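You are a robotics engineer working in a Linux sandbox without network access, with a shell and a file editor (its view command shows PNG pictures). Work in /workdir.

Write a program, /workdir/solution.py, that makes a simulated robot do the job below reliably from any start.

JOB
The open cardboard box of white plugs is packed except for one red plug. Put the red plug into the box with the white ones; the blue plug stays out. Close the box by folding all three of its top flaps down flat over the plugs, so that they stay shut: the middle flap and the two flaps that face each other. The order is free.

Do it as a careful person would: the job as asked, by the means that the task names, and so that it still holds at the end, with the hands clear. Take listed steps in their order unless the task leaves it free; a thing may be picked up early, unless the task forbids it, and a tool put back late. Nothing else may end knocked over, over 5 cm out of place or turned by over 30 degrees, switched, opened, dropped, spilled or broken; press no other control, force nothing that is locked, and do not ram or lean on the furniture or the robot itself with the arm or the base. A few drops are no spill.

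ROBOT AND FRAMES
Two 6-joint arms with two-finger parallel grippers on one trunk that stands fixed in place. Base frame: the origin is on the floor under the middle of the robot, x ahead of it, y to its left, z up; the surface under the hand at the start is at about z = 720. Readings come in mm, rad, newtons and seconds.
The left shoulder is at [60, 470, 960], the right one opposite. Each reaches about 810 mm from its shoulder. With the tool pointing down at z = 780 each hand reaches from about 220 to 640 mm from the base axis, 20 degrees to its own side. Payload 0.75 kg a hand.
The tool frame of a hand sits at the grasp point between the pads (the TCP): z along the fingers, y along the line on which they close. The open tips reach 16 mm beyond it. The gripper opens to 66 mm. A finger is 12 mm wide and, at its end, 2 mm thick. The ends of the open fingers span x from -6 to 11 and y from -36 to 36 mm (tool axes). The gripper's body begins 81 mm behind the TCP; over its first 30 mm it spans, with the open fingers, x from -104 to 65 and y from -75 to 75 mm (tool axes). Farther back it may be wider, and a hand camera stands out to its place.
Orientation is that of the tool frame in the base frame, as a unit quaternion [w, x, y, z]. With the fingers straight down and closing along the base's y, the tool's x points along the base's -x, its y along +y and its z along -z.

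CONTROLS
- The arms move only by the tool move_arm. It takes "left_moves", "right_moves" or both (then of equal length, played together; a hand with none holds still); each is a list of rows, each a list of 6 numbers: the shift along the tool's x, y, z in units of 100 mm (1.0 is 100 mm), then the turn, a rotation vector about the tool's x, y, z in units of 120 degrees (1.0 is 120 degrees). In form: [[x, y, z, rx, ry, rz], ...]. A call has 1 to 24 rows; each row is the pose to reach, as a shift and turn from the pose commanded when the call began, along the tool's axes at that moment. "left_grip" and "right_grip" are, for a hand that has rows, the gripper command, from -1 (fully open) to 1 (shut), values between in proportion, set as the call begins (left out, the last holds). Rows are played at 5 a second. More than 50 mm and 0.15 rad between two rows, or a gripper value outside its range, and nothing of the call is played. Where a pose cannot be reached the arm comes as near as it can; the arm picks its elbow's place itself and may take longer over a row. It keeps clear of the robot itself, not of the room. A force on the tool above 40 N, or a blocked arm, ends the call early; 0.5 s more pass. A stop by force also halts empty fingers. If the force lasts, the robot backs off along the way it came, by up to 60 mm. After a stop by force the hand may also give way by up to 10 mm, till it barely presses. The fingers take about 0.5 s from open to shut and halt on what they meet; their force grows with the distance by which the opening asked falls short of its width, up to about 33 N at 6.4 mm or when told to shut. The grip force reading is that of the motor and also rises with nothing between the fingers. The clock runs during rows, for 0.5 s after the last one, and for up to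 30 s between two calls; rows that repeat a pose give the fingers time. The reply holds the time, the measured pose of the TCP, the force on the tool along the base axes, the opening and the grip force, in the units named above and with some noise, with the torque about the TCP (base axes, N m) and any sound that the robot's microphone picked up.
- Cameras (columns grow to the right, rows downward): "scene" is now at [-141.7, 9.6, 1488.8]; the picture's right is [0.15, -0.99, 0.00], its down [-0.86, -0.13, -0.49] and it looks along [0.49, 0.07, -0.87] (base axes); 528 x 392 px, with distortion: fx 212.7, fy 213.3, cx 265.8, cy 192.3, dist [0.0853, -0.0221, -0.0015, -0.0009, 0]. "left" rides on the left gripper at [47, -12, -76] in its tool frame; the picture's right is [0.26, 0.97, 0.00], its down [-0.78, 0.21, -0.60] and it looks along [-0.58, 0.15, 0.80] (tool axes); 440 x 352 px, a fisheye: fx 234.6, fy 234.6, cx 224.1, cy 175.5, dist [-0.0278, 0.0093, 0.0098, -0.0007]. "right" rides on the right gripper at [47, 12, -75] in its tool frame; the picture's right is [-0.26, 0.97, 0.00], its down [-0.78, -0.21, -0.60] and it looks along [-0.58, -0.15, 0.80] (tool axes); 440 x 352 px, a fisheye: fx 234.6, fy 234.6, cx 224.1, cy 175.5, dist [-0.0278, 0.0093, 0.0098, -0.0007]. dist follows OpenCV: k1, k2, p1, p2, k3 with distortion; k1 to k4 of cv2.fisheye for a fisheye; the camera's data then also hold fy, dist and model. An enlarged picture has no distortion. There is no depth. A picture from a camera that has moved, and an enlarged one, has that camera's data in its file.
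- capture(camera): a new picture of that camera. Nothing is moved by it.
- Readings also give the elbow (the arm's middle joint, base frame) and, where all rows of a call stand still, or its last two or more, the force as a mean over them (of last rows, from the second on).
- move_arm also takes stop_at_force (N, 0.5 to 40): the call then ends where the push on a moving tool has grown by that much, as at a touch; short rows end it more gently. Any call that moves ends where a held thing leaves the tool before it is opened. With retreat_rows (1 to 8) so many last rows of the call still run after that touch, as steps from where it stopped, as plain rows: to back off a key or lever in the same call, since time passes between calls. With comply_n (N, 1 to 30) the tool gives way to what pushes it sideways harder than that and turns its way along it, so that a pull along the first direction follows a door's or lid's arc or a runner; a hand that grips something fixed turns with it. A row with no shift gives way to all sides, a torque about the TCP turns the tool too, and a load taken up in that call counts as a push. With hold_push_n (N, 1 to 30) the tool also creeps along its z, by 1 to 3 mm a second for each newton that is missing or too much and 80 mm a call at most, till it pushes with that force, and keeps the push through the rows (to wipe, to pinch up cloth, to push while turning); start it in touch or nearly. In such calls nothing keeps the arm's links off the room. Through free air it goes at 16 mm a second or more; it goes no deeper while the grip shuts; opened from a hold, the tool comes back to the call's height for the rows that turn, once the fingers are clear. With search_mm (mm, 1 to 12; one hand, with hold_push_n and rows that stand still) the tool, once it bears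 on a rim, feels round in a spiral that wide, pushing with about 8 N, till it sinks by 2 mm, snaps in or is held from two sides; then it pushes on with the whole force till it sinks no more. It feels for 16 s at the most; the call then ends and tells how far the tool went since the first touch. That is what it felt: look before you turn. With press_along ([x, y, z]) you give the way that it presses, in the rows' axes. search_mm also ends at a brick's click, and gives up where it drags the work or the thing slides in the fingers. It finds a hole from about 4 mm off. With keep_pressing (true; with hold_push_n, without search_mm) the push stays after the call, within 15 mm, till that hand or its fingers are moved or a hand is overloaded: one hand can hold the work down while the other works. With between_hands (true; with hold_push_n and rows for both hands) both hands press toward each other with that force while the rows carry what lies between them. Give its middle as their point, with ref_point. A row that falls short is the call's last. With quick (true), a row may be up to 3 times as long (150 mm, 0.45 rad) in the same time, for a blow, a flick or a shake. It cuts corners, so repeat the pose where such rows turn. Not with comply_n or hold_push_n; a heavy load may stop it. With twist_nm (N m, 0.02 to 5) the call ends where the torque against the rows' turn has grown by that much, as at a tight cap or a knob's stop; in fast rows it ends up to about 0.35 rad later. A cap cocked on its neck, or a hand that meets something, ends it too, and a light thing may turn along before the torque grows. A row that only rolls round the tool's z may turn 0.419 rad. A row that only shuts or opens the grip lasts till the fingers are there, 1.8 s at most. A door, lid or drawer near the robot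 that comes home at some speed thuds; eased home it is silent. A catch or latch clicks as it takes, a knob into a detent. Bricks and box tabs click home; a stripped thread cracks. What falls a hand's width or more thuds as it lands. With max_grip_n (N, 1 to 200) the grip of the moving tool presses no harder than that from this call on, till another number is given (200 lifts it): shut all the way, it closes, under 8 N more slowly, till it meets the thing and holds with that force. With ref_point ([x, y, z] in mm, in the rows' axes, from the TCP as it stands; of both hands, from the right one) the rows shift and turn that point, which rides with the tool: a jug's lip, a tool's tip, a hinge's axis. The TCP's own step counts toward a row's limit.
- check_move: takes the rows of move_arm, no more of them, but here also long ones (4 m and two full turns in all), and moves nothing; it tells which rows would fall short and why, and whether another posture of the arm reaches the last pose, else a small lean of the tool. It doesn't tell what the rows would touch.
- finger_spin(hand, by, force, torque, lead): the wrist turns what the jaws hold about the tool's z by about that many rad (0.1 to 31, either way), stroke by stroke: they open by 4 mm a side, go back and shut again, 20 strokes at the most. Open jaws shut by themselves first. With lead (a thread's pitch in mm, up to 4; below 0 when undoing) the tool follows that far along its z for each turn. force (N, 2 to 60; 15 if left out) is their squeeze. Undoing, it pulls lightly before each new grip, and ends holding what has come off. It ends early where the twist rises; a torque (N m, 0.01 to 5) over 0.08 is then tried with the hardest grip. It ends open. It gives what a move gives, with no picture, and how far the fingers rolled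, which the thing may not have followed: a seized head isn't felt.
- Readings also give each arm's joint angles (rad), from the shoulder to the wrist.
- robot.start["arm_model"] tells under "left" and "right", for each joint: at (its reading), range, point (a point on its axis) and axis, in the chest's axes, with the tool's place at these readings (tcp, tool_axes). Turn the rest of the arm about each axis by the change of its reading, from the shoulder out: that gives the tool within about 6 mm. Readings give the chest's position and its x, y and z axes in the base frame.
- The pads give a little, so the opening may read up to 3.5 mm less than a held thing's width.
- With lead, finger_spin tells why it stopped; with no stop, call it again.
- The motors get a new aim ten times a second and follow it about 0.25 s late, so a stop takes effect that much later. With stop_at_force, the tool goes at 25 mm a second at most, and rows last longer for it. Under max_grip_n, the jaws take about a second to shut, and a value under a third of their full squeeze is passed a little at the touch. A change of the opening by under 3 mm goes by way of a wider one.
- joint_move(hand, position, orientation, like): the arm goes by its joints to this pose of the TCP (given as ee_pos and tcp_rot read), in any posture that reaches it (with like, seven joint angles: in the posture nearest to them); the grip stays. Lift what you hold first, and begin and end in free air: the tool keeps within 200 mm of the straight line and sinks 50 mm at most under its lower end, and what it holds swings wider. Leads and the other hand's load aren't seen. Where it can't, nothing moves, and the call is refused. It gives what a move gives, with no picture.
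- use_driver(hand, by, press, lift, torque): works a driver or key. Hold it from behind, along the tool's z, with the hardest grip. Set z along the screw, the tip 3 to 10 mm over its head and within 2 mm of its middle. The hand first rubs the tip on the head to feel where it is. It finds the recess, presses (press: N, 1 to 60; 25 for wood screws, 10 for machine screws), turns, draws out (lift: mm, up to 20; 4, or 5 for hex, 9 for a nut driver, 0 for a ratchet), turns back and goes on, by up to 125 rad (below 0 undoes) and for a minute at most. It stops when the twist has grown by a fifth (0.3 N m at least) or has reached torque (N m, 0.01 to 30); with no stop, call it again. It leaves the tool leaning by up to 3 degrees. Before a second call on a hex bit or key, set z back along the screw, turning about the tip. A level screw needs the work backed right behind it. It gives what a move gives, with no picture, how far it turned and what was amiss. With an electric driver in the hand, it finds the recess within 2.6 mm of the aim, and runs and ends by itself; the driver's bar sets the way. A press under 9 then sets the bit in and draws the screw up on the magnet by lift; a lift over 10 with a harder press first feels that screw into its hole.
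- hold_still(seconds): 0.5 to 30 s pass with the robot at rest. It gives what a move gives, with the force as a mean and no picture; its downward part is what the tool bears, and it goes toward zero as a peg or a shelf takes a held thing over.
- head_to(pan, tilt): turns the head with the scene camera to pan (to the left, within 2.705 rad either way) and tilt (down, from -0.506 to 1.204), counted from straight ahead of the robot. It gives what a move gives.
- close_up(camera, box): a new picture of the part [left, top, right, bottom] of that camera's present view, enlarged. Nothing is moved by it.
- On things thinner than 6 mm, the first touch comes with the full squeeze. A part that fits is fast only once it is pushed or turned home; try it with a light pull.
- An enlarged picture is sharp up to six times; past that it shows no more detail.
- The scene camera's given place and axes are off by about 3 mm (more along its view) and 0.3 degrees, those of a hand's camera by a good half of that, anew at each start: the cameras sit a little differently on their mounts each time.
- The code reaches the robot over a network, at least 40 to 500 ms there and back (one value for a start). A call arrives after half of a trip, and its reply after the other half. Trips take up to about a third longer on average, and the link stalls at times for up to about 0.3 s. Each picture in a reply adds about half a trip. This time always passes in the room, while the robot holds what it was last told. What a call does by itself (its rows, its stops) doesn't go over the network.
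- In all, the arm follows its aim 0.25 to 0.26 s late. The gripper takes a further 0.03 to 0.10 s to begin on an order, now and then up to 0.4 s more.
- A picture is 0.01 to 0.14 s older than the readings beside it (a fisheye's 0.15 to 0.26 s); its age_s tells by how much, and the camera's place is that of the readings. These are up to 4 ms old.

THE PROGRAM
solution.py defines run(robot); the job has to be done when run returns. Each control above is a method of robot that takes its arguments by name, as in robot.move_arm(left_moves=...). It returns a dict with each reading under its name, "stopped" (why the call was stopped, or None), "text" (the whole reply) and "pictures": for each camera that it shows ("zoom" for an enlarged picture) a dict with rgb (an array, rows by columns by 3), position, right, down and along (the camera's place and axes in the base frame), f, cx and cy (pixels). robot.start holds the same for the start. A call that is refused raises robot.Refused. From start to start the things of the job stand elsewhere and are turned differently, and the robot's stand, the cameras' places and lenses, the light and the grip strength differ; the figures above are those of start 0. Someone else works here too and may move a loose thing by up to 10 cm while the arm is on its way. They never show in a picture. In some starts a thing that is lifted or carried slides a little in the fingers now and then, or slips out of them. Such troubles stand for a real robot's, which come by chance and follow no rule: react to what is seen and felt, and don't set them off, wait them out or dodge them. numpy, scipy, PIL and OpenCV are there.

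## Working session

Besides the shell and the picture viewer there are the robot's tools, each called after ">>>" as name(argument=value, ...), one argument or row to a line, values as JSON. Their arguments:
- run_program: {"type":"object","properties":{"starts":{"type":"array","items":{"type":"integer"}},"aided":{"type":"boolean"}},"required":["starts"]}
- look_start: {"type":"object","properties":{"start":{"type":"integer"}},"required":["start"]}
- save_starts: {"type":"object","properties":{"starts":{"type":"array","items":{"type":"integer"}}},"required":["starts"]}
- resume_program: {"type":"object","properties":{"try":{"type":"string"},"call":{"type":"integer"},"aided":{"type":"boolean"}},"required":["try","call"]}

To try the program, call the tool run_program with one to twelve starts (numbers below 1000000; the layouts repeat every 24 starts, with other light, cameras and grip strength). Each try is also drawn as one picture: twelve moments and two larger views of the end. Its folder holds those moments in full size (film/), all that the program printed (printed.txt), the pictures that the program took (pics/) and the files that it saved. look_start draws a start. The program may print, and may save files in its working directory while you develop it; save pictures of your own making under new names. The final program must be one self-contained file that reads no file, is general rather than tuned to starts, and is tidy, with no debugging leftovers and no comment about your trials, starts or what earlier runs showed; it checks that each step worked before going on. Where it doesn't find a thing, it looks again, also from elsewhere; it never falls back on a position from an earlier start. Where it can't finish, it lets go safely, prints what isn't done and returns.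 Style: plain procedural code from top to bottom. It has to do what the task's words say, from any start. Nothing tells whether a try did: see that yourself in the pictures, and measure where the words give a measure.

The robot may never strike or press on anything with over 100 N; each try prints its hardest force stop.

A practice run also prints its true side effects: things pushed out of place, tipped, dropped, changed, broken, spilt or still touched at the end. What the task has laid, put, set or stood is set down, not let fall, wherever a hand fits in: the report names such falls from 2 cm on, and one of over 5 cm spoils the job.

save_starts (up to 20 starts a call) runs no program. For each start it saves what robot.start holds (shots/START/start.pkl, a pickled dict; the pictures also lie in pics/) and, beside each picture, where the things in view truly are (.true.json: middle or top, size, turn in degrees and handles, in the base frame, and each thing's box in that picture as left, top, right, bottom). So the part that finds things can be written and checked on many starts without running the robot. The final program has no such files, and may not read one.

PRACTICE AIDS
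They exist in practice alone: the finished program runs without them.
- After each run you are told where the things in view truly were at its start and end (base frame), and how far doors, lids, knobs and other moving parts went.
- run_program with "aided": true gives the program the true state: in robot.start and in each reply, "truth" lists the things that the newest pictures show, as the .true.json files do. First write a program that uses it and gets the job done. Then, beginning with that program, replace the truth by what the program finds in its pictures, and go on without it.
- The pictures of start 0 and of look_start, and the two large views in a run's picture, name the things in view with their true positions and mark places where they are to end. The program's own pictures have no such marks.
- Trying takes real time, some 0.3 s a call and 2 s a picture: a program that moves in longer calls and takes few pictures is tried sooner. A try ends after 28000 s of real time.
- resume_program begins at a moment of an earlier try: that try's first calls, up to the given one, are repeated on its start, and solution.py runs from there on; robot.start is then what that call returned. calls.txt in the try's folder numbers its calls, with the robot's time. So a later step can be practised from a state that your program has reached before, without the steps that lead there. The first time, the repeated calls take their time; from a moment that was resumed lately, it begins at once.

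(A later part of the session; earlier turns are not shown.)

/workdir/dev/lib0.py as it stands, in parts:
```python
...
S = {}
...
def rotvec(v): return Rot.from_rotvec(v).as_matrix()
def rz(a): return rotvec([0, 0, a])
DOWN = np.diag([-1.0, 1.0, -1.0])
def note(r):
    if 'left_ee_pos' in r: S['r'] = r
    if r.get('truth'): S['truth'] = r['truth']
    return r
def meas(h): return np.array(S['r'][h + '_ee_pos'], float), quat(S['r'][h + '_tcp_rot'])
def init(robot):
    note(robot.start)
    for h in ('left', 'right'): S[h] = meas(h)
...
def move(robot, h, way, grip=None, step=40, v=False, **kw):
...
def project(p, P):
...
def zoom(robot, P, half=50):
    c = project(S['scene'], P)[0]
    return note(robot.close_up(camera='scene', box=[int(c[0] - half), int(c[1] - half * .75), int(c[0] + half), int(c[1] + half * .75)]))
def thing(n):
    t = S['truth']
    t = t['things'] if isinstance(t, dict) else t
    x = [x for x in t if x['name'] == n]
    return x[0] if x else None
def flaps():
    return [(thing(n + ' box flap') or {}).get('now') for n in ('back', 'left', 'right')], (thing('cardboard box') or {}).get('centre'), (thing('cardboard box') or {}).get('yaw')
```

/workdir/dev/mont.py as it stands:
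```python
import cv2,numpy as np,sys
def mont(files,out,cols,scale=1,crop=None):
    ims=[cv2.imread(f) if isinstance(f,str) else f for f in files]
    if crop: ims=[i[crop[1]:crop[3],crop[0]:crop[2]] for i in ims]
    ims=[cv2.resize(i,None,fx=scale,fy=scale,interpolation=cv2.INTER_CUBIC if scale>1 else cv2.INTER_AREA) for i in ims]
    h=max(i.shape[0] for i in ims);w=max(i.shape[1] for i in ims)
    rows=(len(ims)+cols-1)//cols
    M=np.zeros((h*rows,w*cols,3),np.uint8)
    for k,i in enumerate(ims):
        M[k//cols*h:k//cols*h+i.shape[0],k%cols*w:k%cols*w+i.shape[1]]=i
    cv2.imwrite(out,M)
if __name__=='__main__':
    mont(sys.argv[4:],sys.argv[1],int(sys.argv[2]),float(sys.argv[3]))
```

>>> run_program(
  starts=[0],
  aided=true,
)

```text
start 0: the program ran to its end; ended at 25 s after 14 calls; force stops 0; side effects: none; picture: runs/005_start0/film.png
truly, at the start (base frame, mm): red plug middle [460.0, -180.0, 727.0], turned -90.0 degrees; cardboard box middle [348.0, 59.0, 759.0], turned -109.0 degrees; back box flap middle [427.0, 31.0, 824.0], turned to 100.0 degrees (shut 0.0, open 100.0); left box flap middle [381.0, 161.0, 790.0], turned to 204.3 degrees (shut 0.0, open 204.0); right box flap middle [311.0, -40.0, 787.0], turned to 212.3 degrees (shut 0.0, open 212.0); white plug middle [290.0, 4.0, 766.0], turned 89.0 degrees; white plug middle [311.0, 24.0, 756.0], turned 3.0 degrees; white plug middle [337.0, 26.0, 748.0], turned 85.0 degrees; white plug middle [346.0, -11.0, 731.0], turned -109.0 degrees; white plug middle [279.0, 37.0, 756.0], turned -180.0 degrees; white plug middle [369.0, 51.0, 746.0], turned 143.0 degrees; white plug middle [299.0, 107.0, 761.0], turned 152.0 degrees; white plug middle [306.0, 18.0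, 731.0], turned -14.0 degrees; white plug middle [274.0, 30.0, 731.0], turned 163.0 degrees; white plug middle [350.0, 111.0, 760.0], turned 81.0 degrees; white plug middle [314.0, 71.0, 750.0], turned -25.0 degrees
truly, at the end (base frame, mm): red plug middle [460.0, -180.0, 727.0], turned -90.0 degrees; cardboard box middle [348.0, 59.0, 759.0], turned -109.0 degrees; back box flap middle [427.0, 31.0, 824.0], turned to 100.0 degrees (shut 0.0, open 100.0); left box flap middle [381.0, 161.0, 790.0], turned to 204.3 degrees (shut 0.0, open 204.0); right box flap middle [311.0, -40.0, 787.0], turned to 212.3 degrees (shut 0.0, open 212.0); steel pliers middle [452.0, 432.0, 809.0], turned -90.0 degrees; pliers handle middle [447.0, 444.0, 810.0], turned to 0.0 degrees (shut 0.0, open 36.0); white plug middle [299.0, 107.0, 761.0], turned 152.0 degrees; white plug middle [290.0, 4.0, 766.0], turned 89.0 degrees; white plug middle [350.0, 111.0, 760.0], turned 81.0 degrees; white plug middle [311.0, 24.0, 756.0], turned 3.0 degrees; white plug middle [279.0, 37.0, 756.0], turned -180.0 degrees; white plug middle [314.0, 71.0, 750.0], turned -25.0 degrees; insulating tape roll middle [514.0, 471.0, 814.0], turned -70.0 degrees; white plug middle [286.0, 65.0, 746.0], turned -18.0 degrees; glass cup middle [566.0, 439.0, 839.0], turned -90.0 degrees
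truly, parts that move: back box flap turns from 0 (shut) to 100 (open) degrees: 100 at the start, 100 to 100 on the way, 100 at the end; left box flap turns from 0 (shut) to 204 (open) degrees: 204.3 at the start, 204.3 to 204.3 on the way, 204.3 at the end; right box flap turns from 0 (shut) to 212 (open) degrees: 212.3 at the start, 212.3 to 212.3 on the way, 212.3 at the end; pliers handle turns from 0 (shut) to 36 (open) degrees: 0 at the start, 0 to 0 on the way, 0 at the end
[{'name': 'red plug', 'centre': [460.0, -180.0, 727.0], 'size': [29.0, 15.0, 54.0], 'yaw': -90.0, 'tilt': 90, 'foot_top_z': [720.0, 735.0]}, {'name': 'cardboard box', 'centre': [348.0, 59.0, 759.0], 'size': [172.0, 160.0, 78.0], 'yaw': -109.0, 'tilt': 0, 'foot_top_z': [720.0, 798.0]}, {'name': 'back
left t 3.6 cmd [ 350.  300. 1050.] err [ 0.3 -2.  -3.6] rot [ 0.2  1.  -0. ] F [14.2, -7.9, 5.7] gap 66.1 0.0
right t 5.1 cmd [ 300.  -50. 1100.] err [ 0.  -4.4  3.9] rot [ 0.2 -0.1 -0.1] F [-12.5, -21.9, -14.7] gap 0.0 26.1
[[-0.  -1.   0. ]
 [-0.3  0.   0.9]
 [-0.9  0.  -0.3]]
right t 9.0 cmd [ 330.    0. 1100.] err [-2.3 -0.4  7.7] rot [ 0.1 -0.8 -0.2] F [-0.6, 0.9, 4.3] gap 0.0 25.8
[0.813, 0.126, 0.0, 1.695, 1.326, 0.721, -1.574]
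right t 11.8 cmd [ 330.    0. 1100.] err [-2.  -1.4  7.8] rot [ 0.6 -1.   0.2] F [0.0, 0.9, 4.8] gap 0.0 26.1
[0.808, 0.127, 0.0, 1.7, 1.346, 0.73, -0.726]
right t 17.9 cmd [ 330.   60. 1080.] err [ 0.1 -0.9  8.6] rot [ 0.3 -1.3  0.1] F [3.2, 3.2, 3.6] gap 0.0 25.9
[0.883, 0.347, 0.0, 1.689, 2.079, 0.813, 1.595]
right t 21.8 cmd [ 330.   60. 1080.] err [ 0.5 -0.8  7.5] rot [ 0.7 -6.9 -0.3] F [2.9, 3.0, 5.9] gap 0.0 26.3
[0.887, 0.347, 0.0, 1.696, 2.1, 0.812, 3.049]
right t 24.2 cmd [ 330.   60. 1080.] err [-0.5 -0.4  6.3] rot [ 0.6 -6.3 -0.3] F [3.4, 1.7, 3.6] gap 65.8 0.0
```

```bash
cd /workdir; python3 dev/mont.py dev/m.png 3 1 runs/005_start0/pics/*zoom.png runs/005_start0/film/11*
```

```text
(no output)
```

View /workdir/dev/m.png

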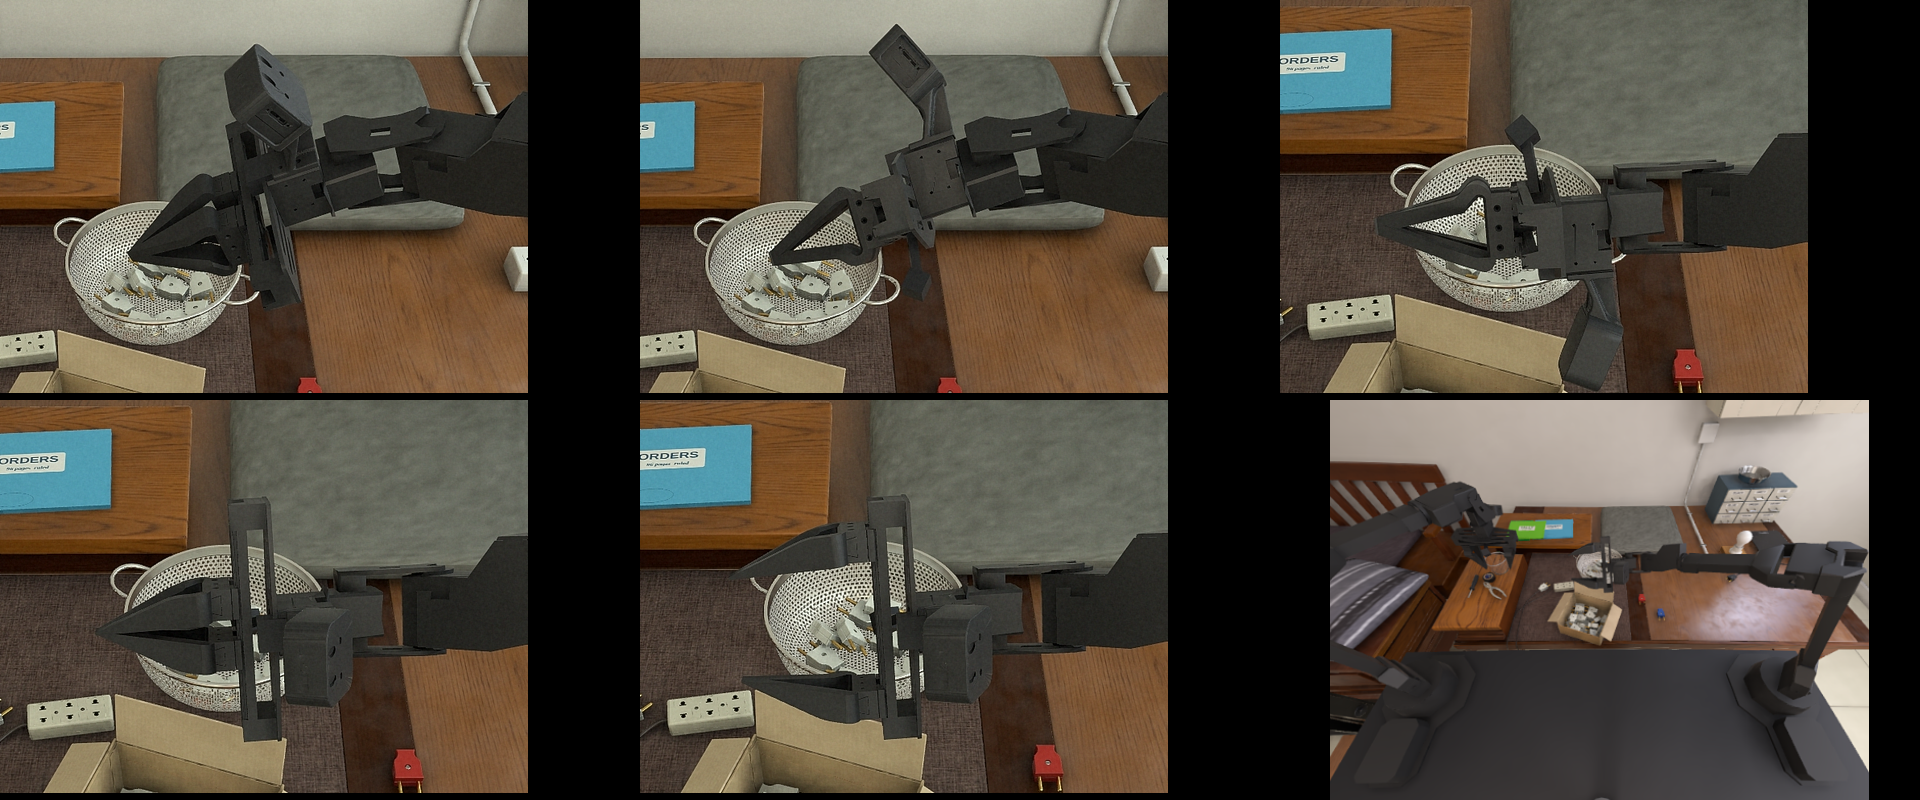

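```bash
cd /workdir; cat > dev/ortho.py <<'E'
import sys,json,pickle,numpy as np,cv2
sys.path.insert(0,'/workdir/dev')
from lib0 import project
from mont import mont
def load(f):
    p=json.load(open(f[:-4]+'.json')); p={k:(np.array(v) if isinstance(v,list) else v) for k,v in p.items()}
    p['rgb']=cv2.imread(f)[:,:,::-1].copy(); return p
def ortho(p,z,x0=100,x1=750,y0=-400,y1=600,s=.8):
    X,Y=np.meshgrid(np.arange(x1,x0,-1/s),np.arange(y1,y0,-1/s),indexing='ij')
    uv=project(p,np.stack([X.ravel(),Y.ravel(),np.full(X.size,z)],1)).reshape(*X.shape,2).astype(np.float32)
    im=cv2.remap(p['rgb'][:,:,::-1].copy(),uv[...,0],uv[...,1],cv2.INTER_CUBIC)
    for x in range(x0,x1,100):
        cv2.line(im,(0,int((x1-x)*s)),(im.shape[1],int((x1-x)*s)),(0,255,255),1);cv2.putText(im,str(x),(0,int((x1-x)*s)),0,.4,(0,255,255))
    for y in range(y0,y1,100):
        cv2.line(im,(int((y1-y)*s),0),(int((y1-y)*s),im.shape[0]),(0,255,255),1);cv2.putText(im,str(y),(int((y1-y)*s),12),0,.4,(0,255,255))
    return im
if __name__=='__main__':
    mont([ortho(load(f'shots/{s}/pics/000_scene.png'),z) for s,z in[(19,805),(19,720),(7,805),(7,890)]],'dev/m.png',2)
E
python3 dev/ortho.py
```

```text
(no output)
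```

View /workdir/dev/m.png

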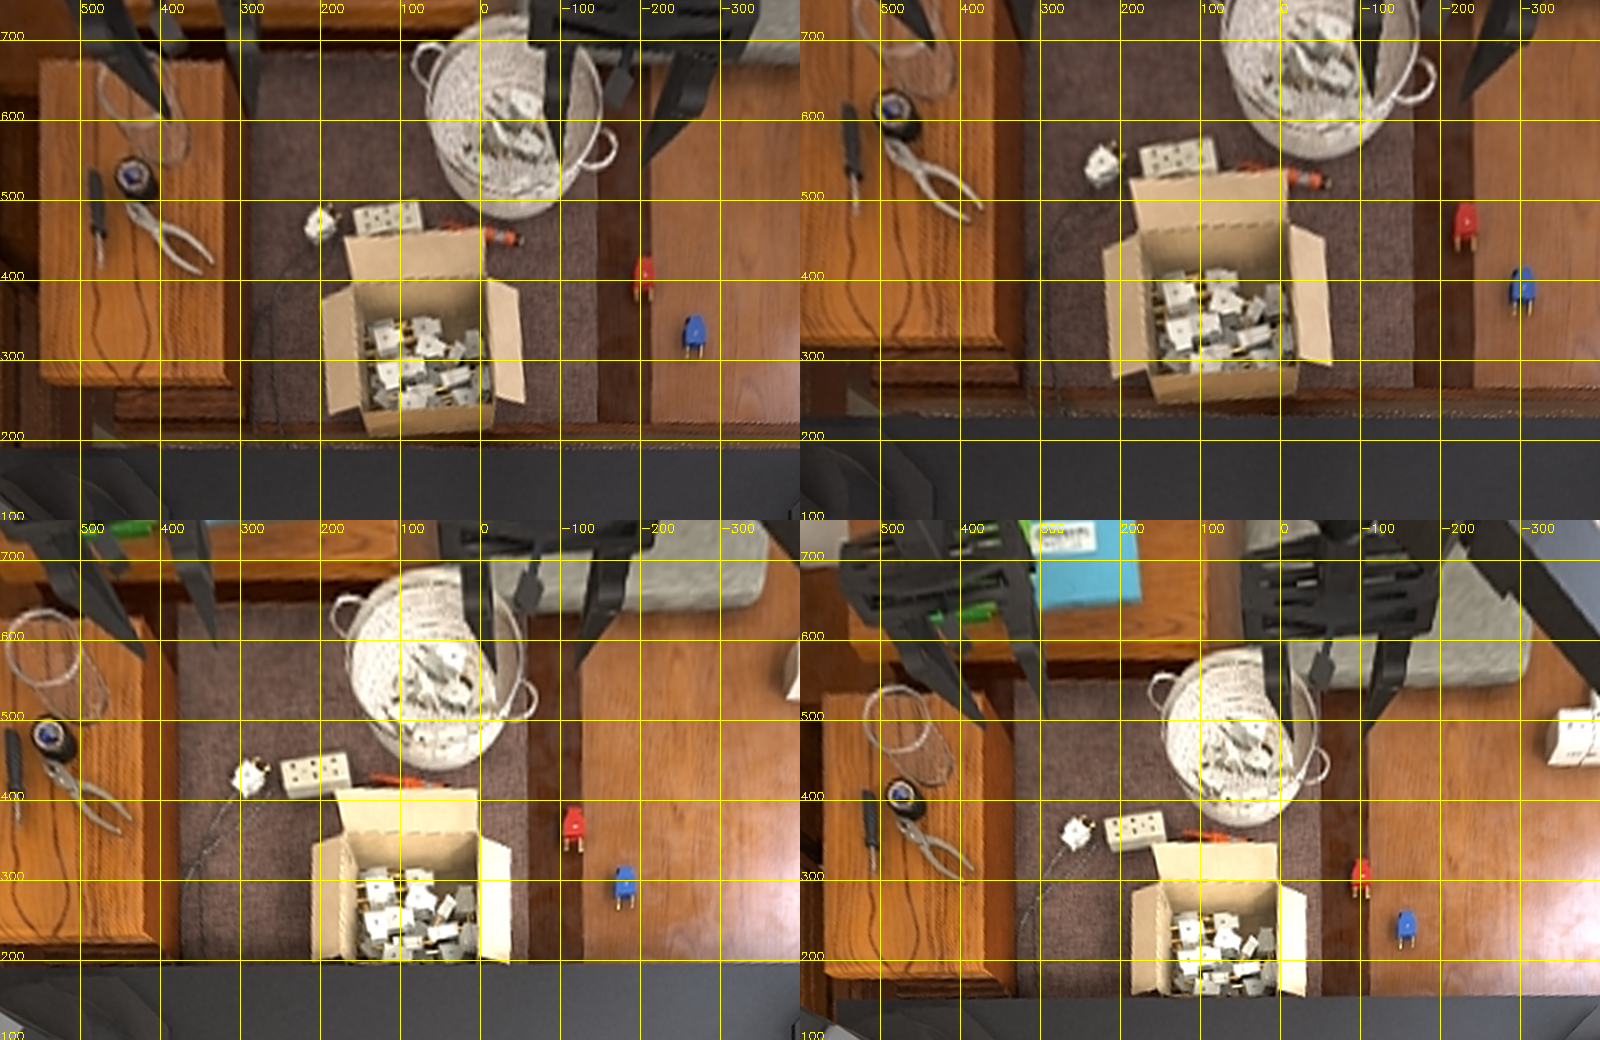

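```bash
cd /workdir; cat >> dev/lib0.py <<'E'
def boxframe():
    b = thing('cardboard box'); return np.array([*b['centre'][:2], 0.0]), rz(np.radians(b['yaw'] + 90))
def flap_pose(B, side, r, ang, tilt, along=0.0):
    """tip at radius r, angle ang (0 shut, 180 outward); tilt: body leaning outward"""
    c, Rb = B
    out = Rb @ {'back': [1, 0, 0], 'left': [0, 1, 0], 'right': [0, -1, 0]}[side]
    up = np.array([0, 0, 1.0])
    hinge = c + out * (79 if side == 'back' else 86) + up * (797 if side == 'back' else 799)
    a = np.radians(ang); t = np.radians(tilt)
    tip = hinge + r * (-np.cos(a) * out + np.sin(a) * up) + along * Rb[:, 1 if side == 'back' else 0]
    z = -np.sin(t) * out - np.cos(t) * up
    x = np.cos(t) * out - np.sin(t) * up
    if side == 'back': x = -x
    R = np.stack([x, np.cross(z, x), z], 1)
    return tip - 16 * z - 2.5 * x, R
def servo(robot, h, pose, off, n=2):
    for k in range(n):
        move(robot, h, [(pose[0] + off, pose[1])])
        e = pose[0] - meas(h)[0]
        if np.linalg.norm(e) < 2: break
        off = off + e
    return off
def polar(B, side, h):
    c, Rb = B
    p, R = meas(h); tip = p + 16 * R[:, 2] + 2.5 * R[:, 0]
    out = Rb @ {'back': [1, 0, 0], 'left': [0, 1, 0], 'right': [0, -1, 0]}[side]
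    a = (79 if side == 'back' else 86) - (tip - c) @ out; b = tip[2] - (797 if side == 'back' else 799)
    return round(np.hypot(a, b), 1), round((np.degrees(np.arctan2(b, a)) + 90) % 360 - 90, 1)
E
cat > dev/e2.py <<'E'
def run(robot):
    init(robot)
    B=boxframe()
    note(robot.head_to(pan=0.0,tilt=0.9))
    S['scene']=note(robot.capture(camera='scene'))['pictures']['scene']
    h='right';sd='right'
    p,R=flap_pose(B,sd,90,180,45)
    move(robot,h,[(p+[0,0,100],R)],grip=1,v=1)
    move(robot,h,[(p,R)],v=1)
    off=servo(robot,h,flap_pose(B,sd,62,215,45),np.zeros(3))
    print(off,polar(B,sd,h),flaps())
    def go(r,a,t):
        p,R=flap_pose(B,sd,r,a,t); move(robot,h,[(p+off,R)],step=8)
        print((r,a,t),polar(B,sd,h),S['r'][h+'_contact_force'],flaps())
    go(52,235,45)
    zoom(robot,B[0]+[0,-60,800],45)
    for r,a,t in [(42,220,45),(35,200,45),(32,175,45),(32,150,45),(32,120,40),(32,90,35),(32,120,35),(32,150,35),(32,120,35),(32,90,35),(32,60,30),(32,90,30),(32,60,30),(32,30,20),(32,60,20),(32,30,20),(32,10,15),(32,40,15),(32,0,15),(32,40,15),(32,-10,15),(32,40,15),(32,-20,15),(32,40,15),(32,-30,15)]:
        go(r,a,t)
    zoom(robot,B[0]+[0,-60,800],45)
    go(40,60,15)
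    for k in range(3):
        note(robot.hold_still(seconds=5));print(flaps())
    zoom(robot,B[0]+[0,-60,800],45)
E
cat dev/lib0.py dev/e2.py > solution.py
```

```text
(no output)
```

>>> run_program(
  starts=[3],
  aided=true,
)

```text
start 3: the program ran to its end; ended at 61 s after 39 calls; force stops 0; side effects: none; picture: runs/006_start3/film.png
truly, at the start (base frame, mm): red plug middle [460.0, -180.0, 727.0], turned -90.0 degrees; cardboard box middle [336.0, 77.0, 759.0], turned -96.0 degrees; back box flap middle [419.0, 68.0, 824.0], turned to 100.0 degrees (shut 0.0, open 100.0); left box flap middle [345.0, 184.0, 790.0], turned to 204.3 degrees (shut 0.0, open 204.0); right box flap middle [323.0, -28.0, 787.0], turned to 212.3 degrees (shut 0.0, open 212.0); white plug middle [292.0, 10.0, 766.0], turned 102.0 degrees; white plug middle [325.0, 128.0, 760.0], turned 94.0 degrees; white plug middle [308.0, 34.0, 756.0], turned 16.0 degrees; white plug middle [274.0, 40.0, 756.0], turned -166.0 degrees; white plug middle [350.0, 9.0, 731.0], turned -96.0 degrees; white plug middle [376.0, 128.0, 746.0], turned -176.0 degrees; white plug middle [332.0, 42.0, 748.0], turned 98.0 degrees; white plug middle [302.0, 137.0, 746.0], turned 130.0 degrees; white plug middle [278.0, 113.0, 761.0], turned 166.0 degrees; blue plug middle [380.0, -250.0, 727.0], turned -90.0 degrees; white plug middle [336.0, 106.0, 744.0], turned 174.0 degrees
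truly, at the end (base frame, mm): red plug middle [460.0, -180.0, 727.0], turned -90.0 degrees; cardboard box middle [340.0, 99.0, 759.0], turned -94.0 degrees; back box flap middle [424.0, 94.0, 824.0], turned to 100.1 degrees (shut 0.0, open 100.0); left box flap middle [344.0, 207.0, 790.0], turned to 204.6 degrees (shut 0.0, open 204.0); right box flap middle [333.0, 37.0, 800.0], turned to 1.3 degrees (shut 0.0, open 212.0); white plug middle [300.0, 30.0, 765.0], turned 102.0 degrees; white plug middle [313.0, 55.0, 755.0], turned 15.0 degrees; white plug middle [338.0, 64.0, 748.0], turned 97.0 degrees; white plug middle [279.0, 60.0, 756.0], turned -165.0 degrees; white plug middle [356.0, 31.0, 731.0], turned -93.0 degrees; white plug middle [310.0, 48.0, 731.0], turned 1.0 degrees; white plug middle [276.0, 51.0, 731.0], turned 178.0 degrees; white plug middle [362.0, 97.0, 746.0], turned 159.0 degrees; white plug middle [277.0, 89.0, 746.0], turned -3.0 degrees; white plug middle [303.0, 102.0, 750.0], turned -9.0 degrees; white plug middle [361.0, 86.0, 731.0], turned -5.0 degrees
truly, parts that move: back box flap turns from 0 (shut) to 100 (open) degrees: 100 at the start, 100 to 100.1 on the way, 100.1 at the end; left box flap turns from 0 (shut) to 204 (open) degrees: 204.3 at the start, 204.3 to 204.6 on the way, 204.6 at the end; right box flap turns from 0 (shut) to 212 (open) degrees: 212.3 at the start, -0 to 221.2 on the way, 1.3 at the end
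0.0, 204.4, 116.1], [337.0, 93.0, 759.0], -94.0)
(32, 150, 35) (np.float64(26.8), np.float64(169.0)) [6.9, 8.8, -4.1] ([100.0, 204.4, 116.1], [337.0, 93.0, 759.0], -94.0)
(32, 120, 35) (np.float64(22.3), np.float64(150.6)) [-1.9, -2.9, -6.5] ([100.0, 204.4, 116.1], [337.0, 93.0, 759.0], -94.0)
(32, 90, 35) (np.float64(26.7), np.float64(92.1)) [-6.2, -8.9, 0.6] ([100.0, 204.4, 115.4], [337.0, 93.0, 759.0], -94.0)
(32, 60, 30) (np.float64(30.2), np.float64(57.3)) [-8.7, -12.5, 2.6] ([100.0, 204.4, 90.9], [337.0, 93.0, 759.0], -94.0)
(32, 90, 30) (np.float64(13.8), np.float64(92.0)) [8.7, 14.8, -5.5] ([100.0, 204.5, 90.9], [337.0, 93.0, 759.0], -94.0)
(32, 60, 30) (np.float64(29.9), np.float64(58.6)) [-8.3, -12.6, 2.6] ([100.0, 204.5, 90.9], [337.0, 93.0, 759.0], -94.0)
(32, 30, 20) (np.float64(31.6), np.float64(28.2)) [-9.3, -14.9, 0.9] ([100.0, 204.5, 62.0], [337.0, 93.0, 759.0], -94.0)
(32, 60, 20) (np.float64(17.4), np.float64(29.4)) [8.8, 15.6, -6.8] ([100.0, 204.5, 61.1], [337.0, 93.0, 759.0], -94.0)
(32, 30, 20) (np.float64(31.3), np.float64(27.7)) [-7.8, -14.6, 1.3] ([100.0, 204.5, 61.1], [337.0, 93.0, 759.0], -94.0)
(32, 10, 15) (np.float64(31.2), np.float64(8.7)) [-8.3, -15.8, 2.4] ([100.0, 204.5, 32.7], [337.0, 93.0, 759.0], -94.0)
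(32, 40, 15) (np.float64(23.4), np.float64(2.1)) [9.8, 16.1, -7.1] ([100.0, 204.5, 32.5], [337.0, 93.0, 759.0], -94.0)
(32, 0, 15) (np.float64(31.0), np.float64(-0.2)) [-9.8, -17.3, 4.3] ([100.0, 204.5, 14.8], [337.0, 93.0, 759.0], -94.0)
(32, 40, 15) (np.float64(23.9), np.float64(-1.0)) [9.1, 17.0, -6.2] ([100.0, 204.5, 13.8], [337.0, 93.0, 759.0], -94.0)
(32, -10, 15) (np.float64(31.6), np.float64(-0.3)) [-11.3, -19.7, 12.7] ([100.0, 204.5, -0.0], [338.0, 95.0, 759.0], -94.0)
(32, 40, 15) (np.float64(23.8), np.float64(-0.3)) [9.6, 16.2, -5.5] ([100.0, 204.5, 0.1], [338.0, 95.0, 759.0], -94.0)
(32, -20, 15) (np.float64(30.4), np.float64(-2.4)) [-10.1, -19.7, 13.8] ([100.0, 204.5, -0.0], [339.0, 96.0, 759.0], -94.0)
(32, 40, 15) (np.float64(23.7), np.float64(-0.8)) [9.2, 16.0, -6.8] ([100.0, 204.5, -0.0], [339.0, 97.0, 759.0], -94.0)
(32, -30, 15) (np.float64(31.6), np.float64(-3.0)) [-2.9, -4.6, 18.3] ([100.1, 204.6, -0.0], [340.0, 99.0, 759.0], -94.0)
(40, 60, 15) (np.float64(23.6), np.float64(31.9)) [9.0, 17.0, -6.2] ([100.1, 204.6, 1.3], [340.0, 99.0, 759.0], -94.0)
([100.1, 204.6, 1.3], [340.0, 99.0, 759.0], -94.0)
([100.1, 204.6, 1.3], [340.0, 99.0, 759.0], -94.0)
([100.1, 204.6, 1.3], [340.0, 99.0, 759.0], -94.0)
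```

```bash
cd /workdir; head -12 runs/006_start3/printed.txt | sed 's/np.float64//g'; python3 dev/mont.py dev/m.png 3 1 runs/006_start3/pics/*zoom.png
```

```text
right t 4.6 cmd [ 316.6 -107.5  912.1] err [-0.3  2.   8.9] rot [ 0.5 -1.   0.1] F [-0.6, 1.7, 4.3] gap 0.0 17.4
right t 5.9 cmd [ 316.6 -107.5  812.1] err [1.2 1.7 8.9] rot [ 0.7 -0.9  0.2] F [0.9, -1.8, 4.3] gap 0.0 17.1
[-1.2  0.8 -5.8] ((61.9), (215.7)) ([100.0, 204.3, 212.3], [336.0, 77.0, 759.0], -96.0)
(52, 235, 45) ((56.4), (236.3)) [-4.9, -10.0, 5.8] ([100.0, 204.3, 220.9], [336.0, 81.0, 759.0], -95.0)
(42, 220, 45) ((55.5), (233.7)) [7.4, 7.8, -13.0] ([100.0, 204.3, 219.6], [336.0, 81.0, 759.0], -95.0)
(35, 200, 45) ((45.6), (222.1)) [7.6, 8.4, -12.6] ([100.0, 204.4, 197.6], [337.0, 87.0, 759.0], -95.0)
(32, 175, 45) ((36.1), (202.6)) [7.6, 8.0, -10.5] ([100.0, 204.4, 176.3], [337.0, 90.0, 759.0], -95.0)
(32, 150, 45) ((33.2), (184.5)) [-0.3, -1.9, -9.0] ([100.0, 204.4, 164.2], [337.0, 90.0, 759.0], -95.0)
(32, 120, 40) ((22.0), (159.8)) [0.0, -1.2, -7.4] ([100.0, 204.4, 143.6], [337.0, 91.0, 759.0], -95.0)
(32, 90, 35) ((25.5), (94.7)) [-5.6, -7.9, -0.8] ([100.0, 204.4, 117.0], [337.0, 93.0, 759.0], -94.0)
(32, 120, 35) ((21.2), (131.4)) [8.2, 10.5, -3.9] ([100.0, 204.4, 116.1], [337.0, 93.0, 759.0], -94.0)
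(32, 150, 35) ((26.8), (169.0)) [6.9, 8.8, -4.1] ([100.0, 204.4, 116.1], [337.0, 93.0, 759.0], -94.0)
```

View /workdir/dev/m.png

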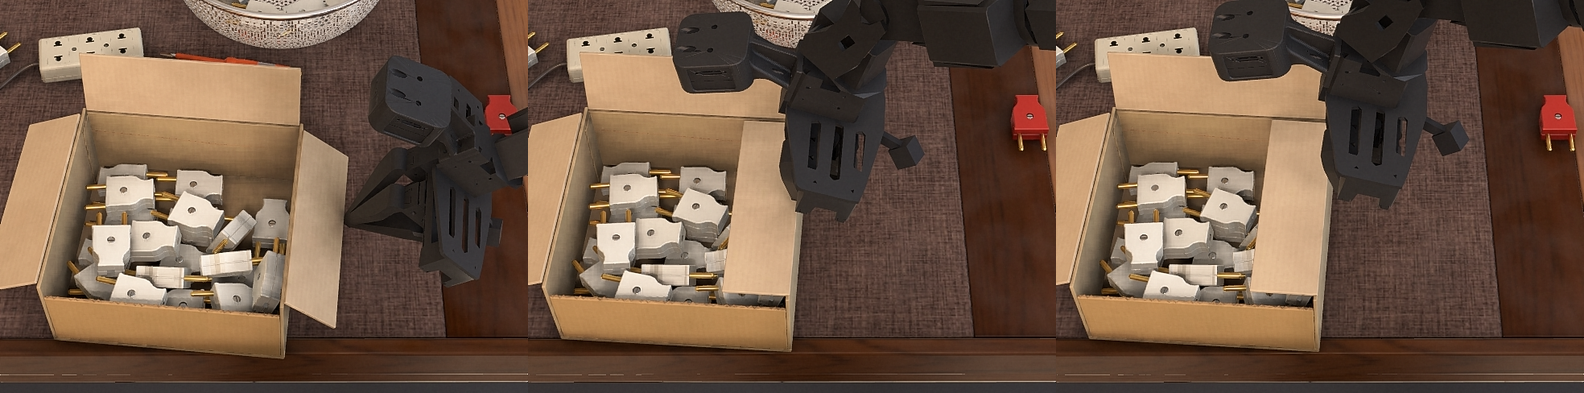

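```bash
cd /workdir; cat > dev/e3.py <<'E'
LOG=[]
def mv(robot,h,way,**k):
    before=S[h]
    r=move(robot,h,way,**k)
    LOG.append(dict(kind='move',h=h,before=before,cmd=S[h],step=k.get('step',40),r={k:v for k,v in r.items() if k not in('pictures','truth','text')}))
def shot(robot,cam,tag,box=None):
    r=note(robot.capture(camera=cam) if box is None else robot.close_up(camera=cam,box=box))
    p=list(r['pictures'].values())[0]
    LOG.append(dict(kind='pic',cam=cam,tag=tag,pic=p,truth=r['truth'],r={k:v for k,v in S['r'].items() if k not in('pictures','truth','text')}))
    return p
def run(robot):
    init(robot)
    B=boxframe(); red=np.array(thing('red plug')['centre'])
    note(robot.head_to(pan=0.0,tilt=0.95))
    mv(robot,'left',[([330,300,1050],DOWN)])
    mv(robot,'right',[([330,-330,1050],DOWN)])
    S['scene']=shot(robot,'scene','wide')
    c=project(S['scene'],B[0]+[0,0,780])[0]; w=S['scene']['f']*.22
    shot(robot,'scene','box',[int(c[0]-w),int(c[1]-w*.75),int(c[0]+w),int(c[1]+w*.75)])
    rng=np.random.default_rng(0)
    for h,sg in(('right',-1),('left',1)):
        Rb=B[1]
        mv(robot,h,[(B[0]+Rb@[30,0,930],Rb@DOWN)])
        shot(robot,h,'over')
        R=Rb@rotvec([-sg*np.radians(50),0,0])@DOWN
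        p0=B[0]+Rb@[0,sg*140,880]
        mv(robot,h,[(p0,R)])
        shot(robot,h,'tilt')
        for k in range(14):
            mv(robot,h,[(p0+rng.uniform(-1,1,3)*[30,30,25]+[0,0,25],R@rotvec(rng.normal(size=3)*.08))],step=[8,20,40][k%3])
        note(robot.hold_still(seconds=2)); LOG.append(dict(kind='still',h=h,r={k:v for k,v in S['r'].items() if k not in('pictures','truth','text')}))
        mv(robot,h,[(B[0]+Rb@[0,sg*120,850],R)])
        shot(robot,h,'tilt2')
        if h=='right':
            mv(robot,h,[(red+[0,0,170],DOWN)])
            mv(robot,h,[(red+[0,0,90],DOWN)])
            shot(robot,h,'plug')
        mv(robot,h,[([330,sg*300,1050],DOWN)])
    pickle.dump((robot.start['arm_model'],robot.start['chest position'],robot.start['chest axes'],LOG),open('log.pkl','wb'))
E
cat dev/lib0.py dev/e3.py > solution.py
```

```text
(no output)
```

>>> run_program(
  starts=[0,7,18],
  aided=true,
)

```text
start 0: the program ran to its end; ended at 82 s after 52 calls; force stops 0; side effects: none; picture: runs/007_start0/film.png
truly, at the start (base frame, mm): red plug middle [460.0, -180.0, 727.0], turned -90.0 degrees; cardboard box middle [348.0, 59.0, 759.0], turned -109.0 degrees; back box flap middle [427.0, 31.0, 824.0], turned to 100.0 degrees (shut 0.0, open 100.0); left box flap middle [381.0, 161.0, 790.0], turned to 204.3 degrees (shut 0.0, open 204.0); right box flap middle [311.0, -40.0, 787.0], turned to 212.3 degrees (shut 0.0, open 212.0); white plug middle [290.0, 4.0, 766.0], turned 89.0 degrees; white plug middle [311.0, 24.0, 756.0], turned 3.0 degrees; white plug middle [337.0, 26.0, 748.0], turned 85.0 degrees; white plug middle [346.0, -11.0, 731.0], turned -109.0 degrees; white plug middle [279.0, 37.0, 756.0], turned -180.0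 degrees; white plug middle [369.0, 51.0, 746.0], turned 143.0 degrees; white plug middle [299.0, 107.0, 761.0], turned 152.0 degrees; white plug middle [306.0, 18.0, 731.0], turned -14.0 degrees; white plug middle [274.0, 30.0, 731.0], turned 163.0 degrees; white plug middle [350.0, 111.0, 760.0], turned 81.0 degrees; white plug middle [314.0, 71.0, 750.0], turned -25.0 degrees
truly, at the end (base frame, mm): red plug middle [460.0, -180.0, 727.0], turned -90.0 degrees; cardboard box middle [348.0, 59.0, 759.0], turned -109.0 degrees; back box flap middle [427.0, 31.0, 824.0], turned to 100.0 degrees (shut 0.0, open 100.0); left box flap middle [381.0, 161.0, 790.0], turned to 204.3 degrees (shut 0.0, open 204.0); right box flap middle [311.0, -40.0, 787.0], turned to 212.3 degrees (shut 0.0, open 212.0); pliers handle middle [447.0, 444.0, 810.0], turned to 0.0 degrees (shut 0.0, open 36.0); steel pliers middle [452.0, 432.0, 809.0], turned -90.0 degrees; insulating tape roll middle [514.0, 471.0, 814.0], turned -70.0 degrees; glass cup middle [566.0, 439.0, 839.0], turned -90.0 degrees; white plug middle [350.0, 111.0, 760.0], turned 81.0 degrees; blue plug middle [380.0, -250.0, 727.0], turned -90.0 degrees; white plug middle [329.0, 126.0, 746.0], turned 116.0 degrees; white plug middle [299.0, 107.0, 761.0], turned 152.0 degrees; black screwdriver middle [466.0, 520.0, 814.0], turned 95.0 degrees; white plug middle [317.0, 126.0, 731.0], turned 167.0 degrees; white plug middle [352.0, 111.0, 731.0], turned -25.0 degrees
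truly, parts that move: back box flap turns from 0 (shut) to 100 (open) degrees: 100 at the start, 100 to 100 on the way, 100 at the end; left box flap turns from 0 (shut) to 204 (open) degrees: 204.3 at the start, 204.3 to 204.3 on the way, 204.3 at the end; right box flap turns from 0 (shut) to 212 (open) degrees: 212.3 at the start, 212.3 to 212.3 on the way, 212.3 at the end; pliers handle turns from 0 (shut) to 36 (open) degrees: 0 at the start, 0 to 0 on the way, 0 at the end

start 7: the program ran to its end; ended at 67 s after 52 calls; force stops 0; side effects: none; picture: runs/007_start7/film.png
truly, at the start (base frame, mm): red plug middle [410.0, -130.0, 727.0], turned -90.0 degrees; cardboard box middle [283.0, 87.0, 759.0], turned -91.0 degrees; back box flap middle [367.0, 86.0, 824.0], turned to 100.0 degrees (shut 0.0, open 100.0); left box flap middle [282.0, 195.0, 790.0], turned to 204.3 degrees (shut 0.0, open 204.0); right box flap middle [279.0, -19.0, 787.0], turned to 212.3 degrees (shut 0.0, open 212.0); white plug middle [246.0, 16.0, 766.0], turned 108.0 degrees; white plug middle [259.0, 42.0, 756.0], turned 22.0 degrees; steel pliers middle [402.0, 482.0, 809.0], turned -90.0 degrees; white plug middle [283.0, 52.0, 748.0], turned 103.0 degrees; white plug middle [303.0, 20.0, 731.0], turned -91.0 degrees; white plug middle [318.0, 141.0, 746.0], turned -171.0 degrees; pliers handle middle [397.0, 494.0, 810.0], turned to 0.0 degrees (shut 0.0, open 36.0); plug cover middle [483.0, 320.0, 731.0], turned 48.0 degrees; three-way socket block middle [487.0, 223.0, 730.0], turned -171.0 degrees; white plug middle [306.0, 86.0, 746.0], turned 162.0 degrees; white plug middle [268.0, 137.0, 760.0], turned 99.0 degrees
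truly, at the end (base frame, mm): red plug middle [410.0, -130.0, 727.0], turned -90.0 degrees; cardboard box middle [283.0, 87.0, 759.0], turned -91.0 degrees; back box flap middle [367.0, 86.0, 824.0], turned to 100.0 degrees (shut 0.0, open 100.0); left box flap middle [282.0, 195.0, 790.0], turned to 204.3 degrees (shut 0.0, open 204.0); right box flap middle [279.0, -19.0, 787.0], turned to 212.3 degrees (shut 0.0, open 212.0); steel pliers middle [402.0, 482.0, 809.0], turned -90.0 degrees; pliers handle middle [397.0, 494.0, 810.0], turned to 0.0 degrees (shut 0.0, open 36.0); white plug middle [268.0, 137.0, 760.0], turned 99.0 degrees; white plug middle [318.0, 141.0, 746.0], turned -171.0 degrees; glass cup middle [516.0, 489.0, 839.0], turned -90.0 degrees; white plug middle [243.0, 144.0, 746.0], turned 135.0 degrees; insulating tape roll middle [464.0, 521.0, 814.0], turned -70.0 degrees; blue plug middle [330.0, -200.0, 727.0], turned -90.0 degrees; white plug middle [341.0, 136.0, 731.0], turned 1.0 degrees; plug cover middle [483.0, 320.0, 731.0], turned 48.0 degrees; white plug middle [270.0, 137.0, 731.0], turned -7.0 degrees
truly, parts that move: back box flap turns from 0 (shut) to 100 (open) degrees: 100 at the start, 100 to 100 on the way, 100 at the end; left box flap turns from 0 (shut) to 204 (open) degrees: 204.3 at the start, 204.3 to 204.3 on the way, 204.3 at the end; right box flap turns from 0 (shut) to 212 (open) degrees: 212.3 at the start, 212.3 to 212.3 on the way, 212.3 at the end; pliers handle turns from 0 (shut) to 36 (open) degrees: 0 at the start, 0 to 0 on the way, 0 at the end

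start 18: the program ran to its end; ended at 65 s after 52 calls; force stops 0; side effects: none; picture: runs/007_start18/film.png
truly, at the start (base frame, mm): red plug middle [510.0, -180.0, 727.0], turned -90.0 degrees; cardboard box middle [385.0, 24.0, 759.0], turned -66.0 degrees; back box flap middle [462.0, 58.0, 824.0], turned to 100.0 degrees (shut 0.0, open 100.0); left box flap middle [339.0, 121.0, 790.0], turned to 204.3 degrees (shut 0.0, open 204.0); right box flap middle [426.0, -74.0, 787.0], turned to 212.3 degrees (shut 0.0, open 212.0); white plug middle [381.0, -56.0, 766.0], turned 133.0 degrees; white plug middle [350.0, -40.0, 756.0], turned -136.0 degrees; white plug middle [317.0, 25.0, 761.0], turned -164.0 degrees; white plug middle [382.0, -27.0, 756.0], turned 46.0 degrees; white plug middle [336.0, -14.0, 746.0], turned 25.0 degrees; white plug middle [350.0, 63.0, 760.0], turned 124.0 degrees; white plug middle [352.0, 9.0, 750.0], turned 19.0 degrees; white plug middle [325.0, 59.0, 746.0], turned 160.0 degrees; white plug middle [383.0, -35.0, 731.0], turned 29.0 degrees; white plug middle [399.0, -8.0, 748.0], turned 128.0 degrees; white plug middle [394.0, 88.0, 746.0], turned -146.0 degrees
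truly, at the end (base frame, mm): red plug middle [510.0, -180.0, 727.0], turned -90.0 degrees; cardboard box middle [385.0, 24.0, 759.0], turned -66.0 degrees; back box flap middle [462.0, 58.0, 824.0], turned to 100.0 degrees (shut 0.0, open 100.0); left box flap middle [339.0, 121.0, 790.0], turned to 204.3 degrees (shut 0.0, open 204.0); right box flap middle [426.0, -74.0, 787.0], turned to 212.3 degrees (shut 0.0, open 212.0); pliers handle middle [497.0, 444.0, 810.0], turned to 0.0 degrees (shut 0.0, open 36.0); steel pliers middle [502.0, 432.0, 809.0], turned -90.0 degrees; white plug middle [350.0, 63.0, 760.0], turned 124.0 degrees; white plug middle [394.0, 88.0, 746.0], turned -146.0 degrees; blue plug middle [430.0, -250.0, 727.0], turned -90.0 degrees; insulating tape roll middle [564.0, 471.0, 814.0], turned -70.0 degrees; extension cord middle [382.0, 332.0, 673.0]; white plug middle [417.0, 93.0, 731.0], turned 26.0 degrees; white plug middle [325.0, 59.0, 746.0], turned 160.0 degrees; white plug middle [352.0, 64.0, 731.0], turned 18.0 degrees; white plug middle [384.0, 82.0, 731.0], turned -161.0 degrees
truly, parts that move: back box flap turns from 0 (shut) to 100 (open) degrees: 100 at the start, 100 to 100 on the way, 100 at the end; left box flap turns from 0 (shut) to 204 (open) degrees: 204.3 at the start, 204.3 to 204.3 on the way, 204.3 at the end; right box flap turns from 0 (shut) to 212 (open) degrees: 212.3 at the start, 212.3 to 212.3 on the way, 212.3 at the end; pliers handle turns from 0 (shut) to 36 (open) degrees: 0 at the start, 0 to 0 on the way, 0 at the end
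```

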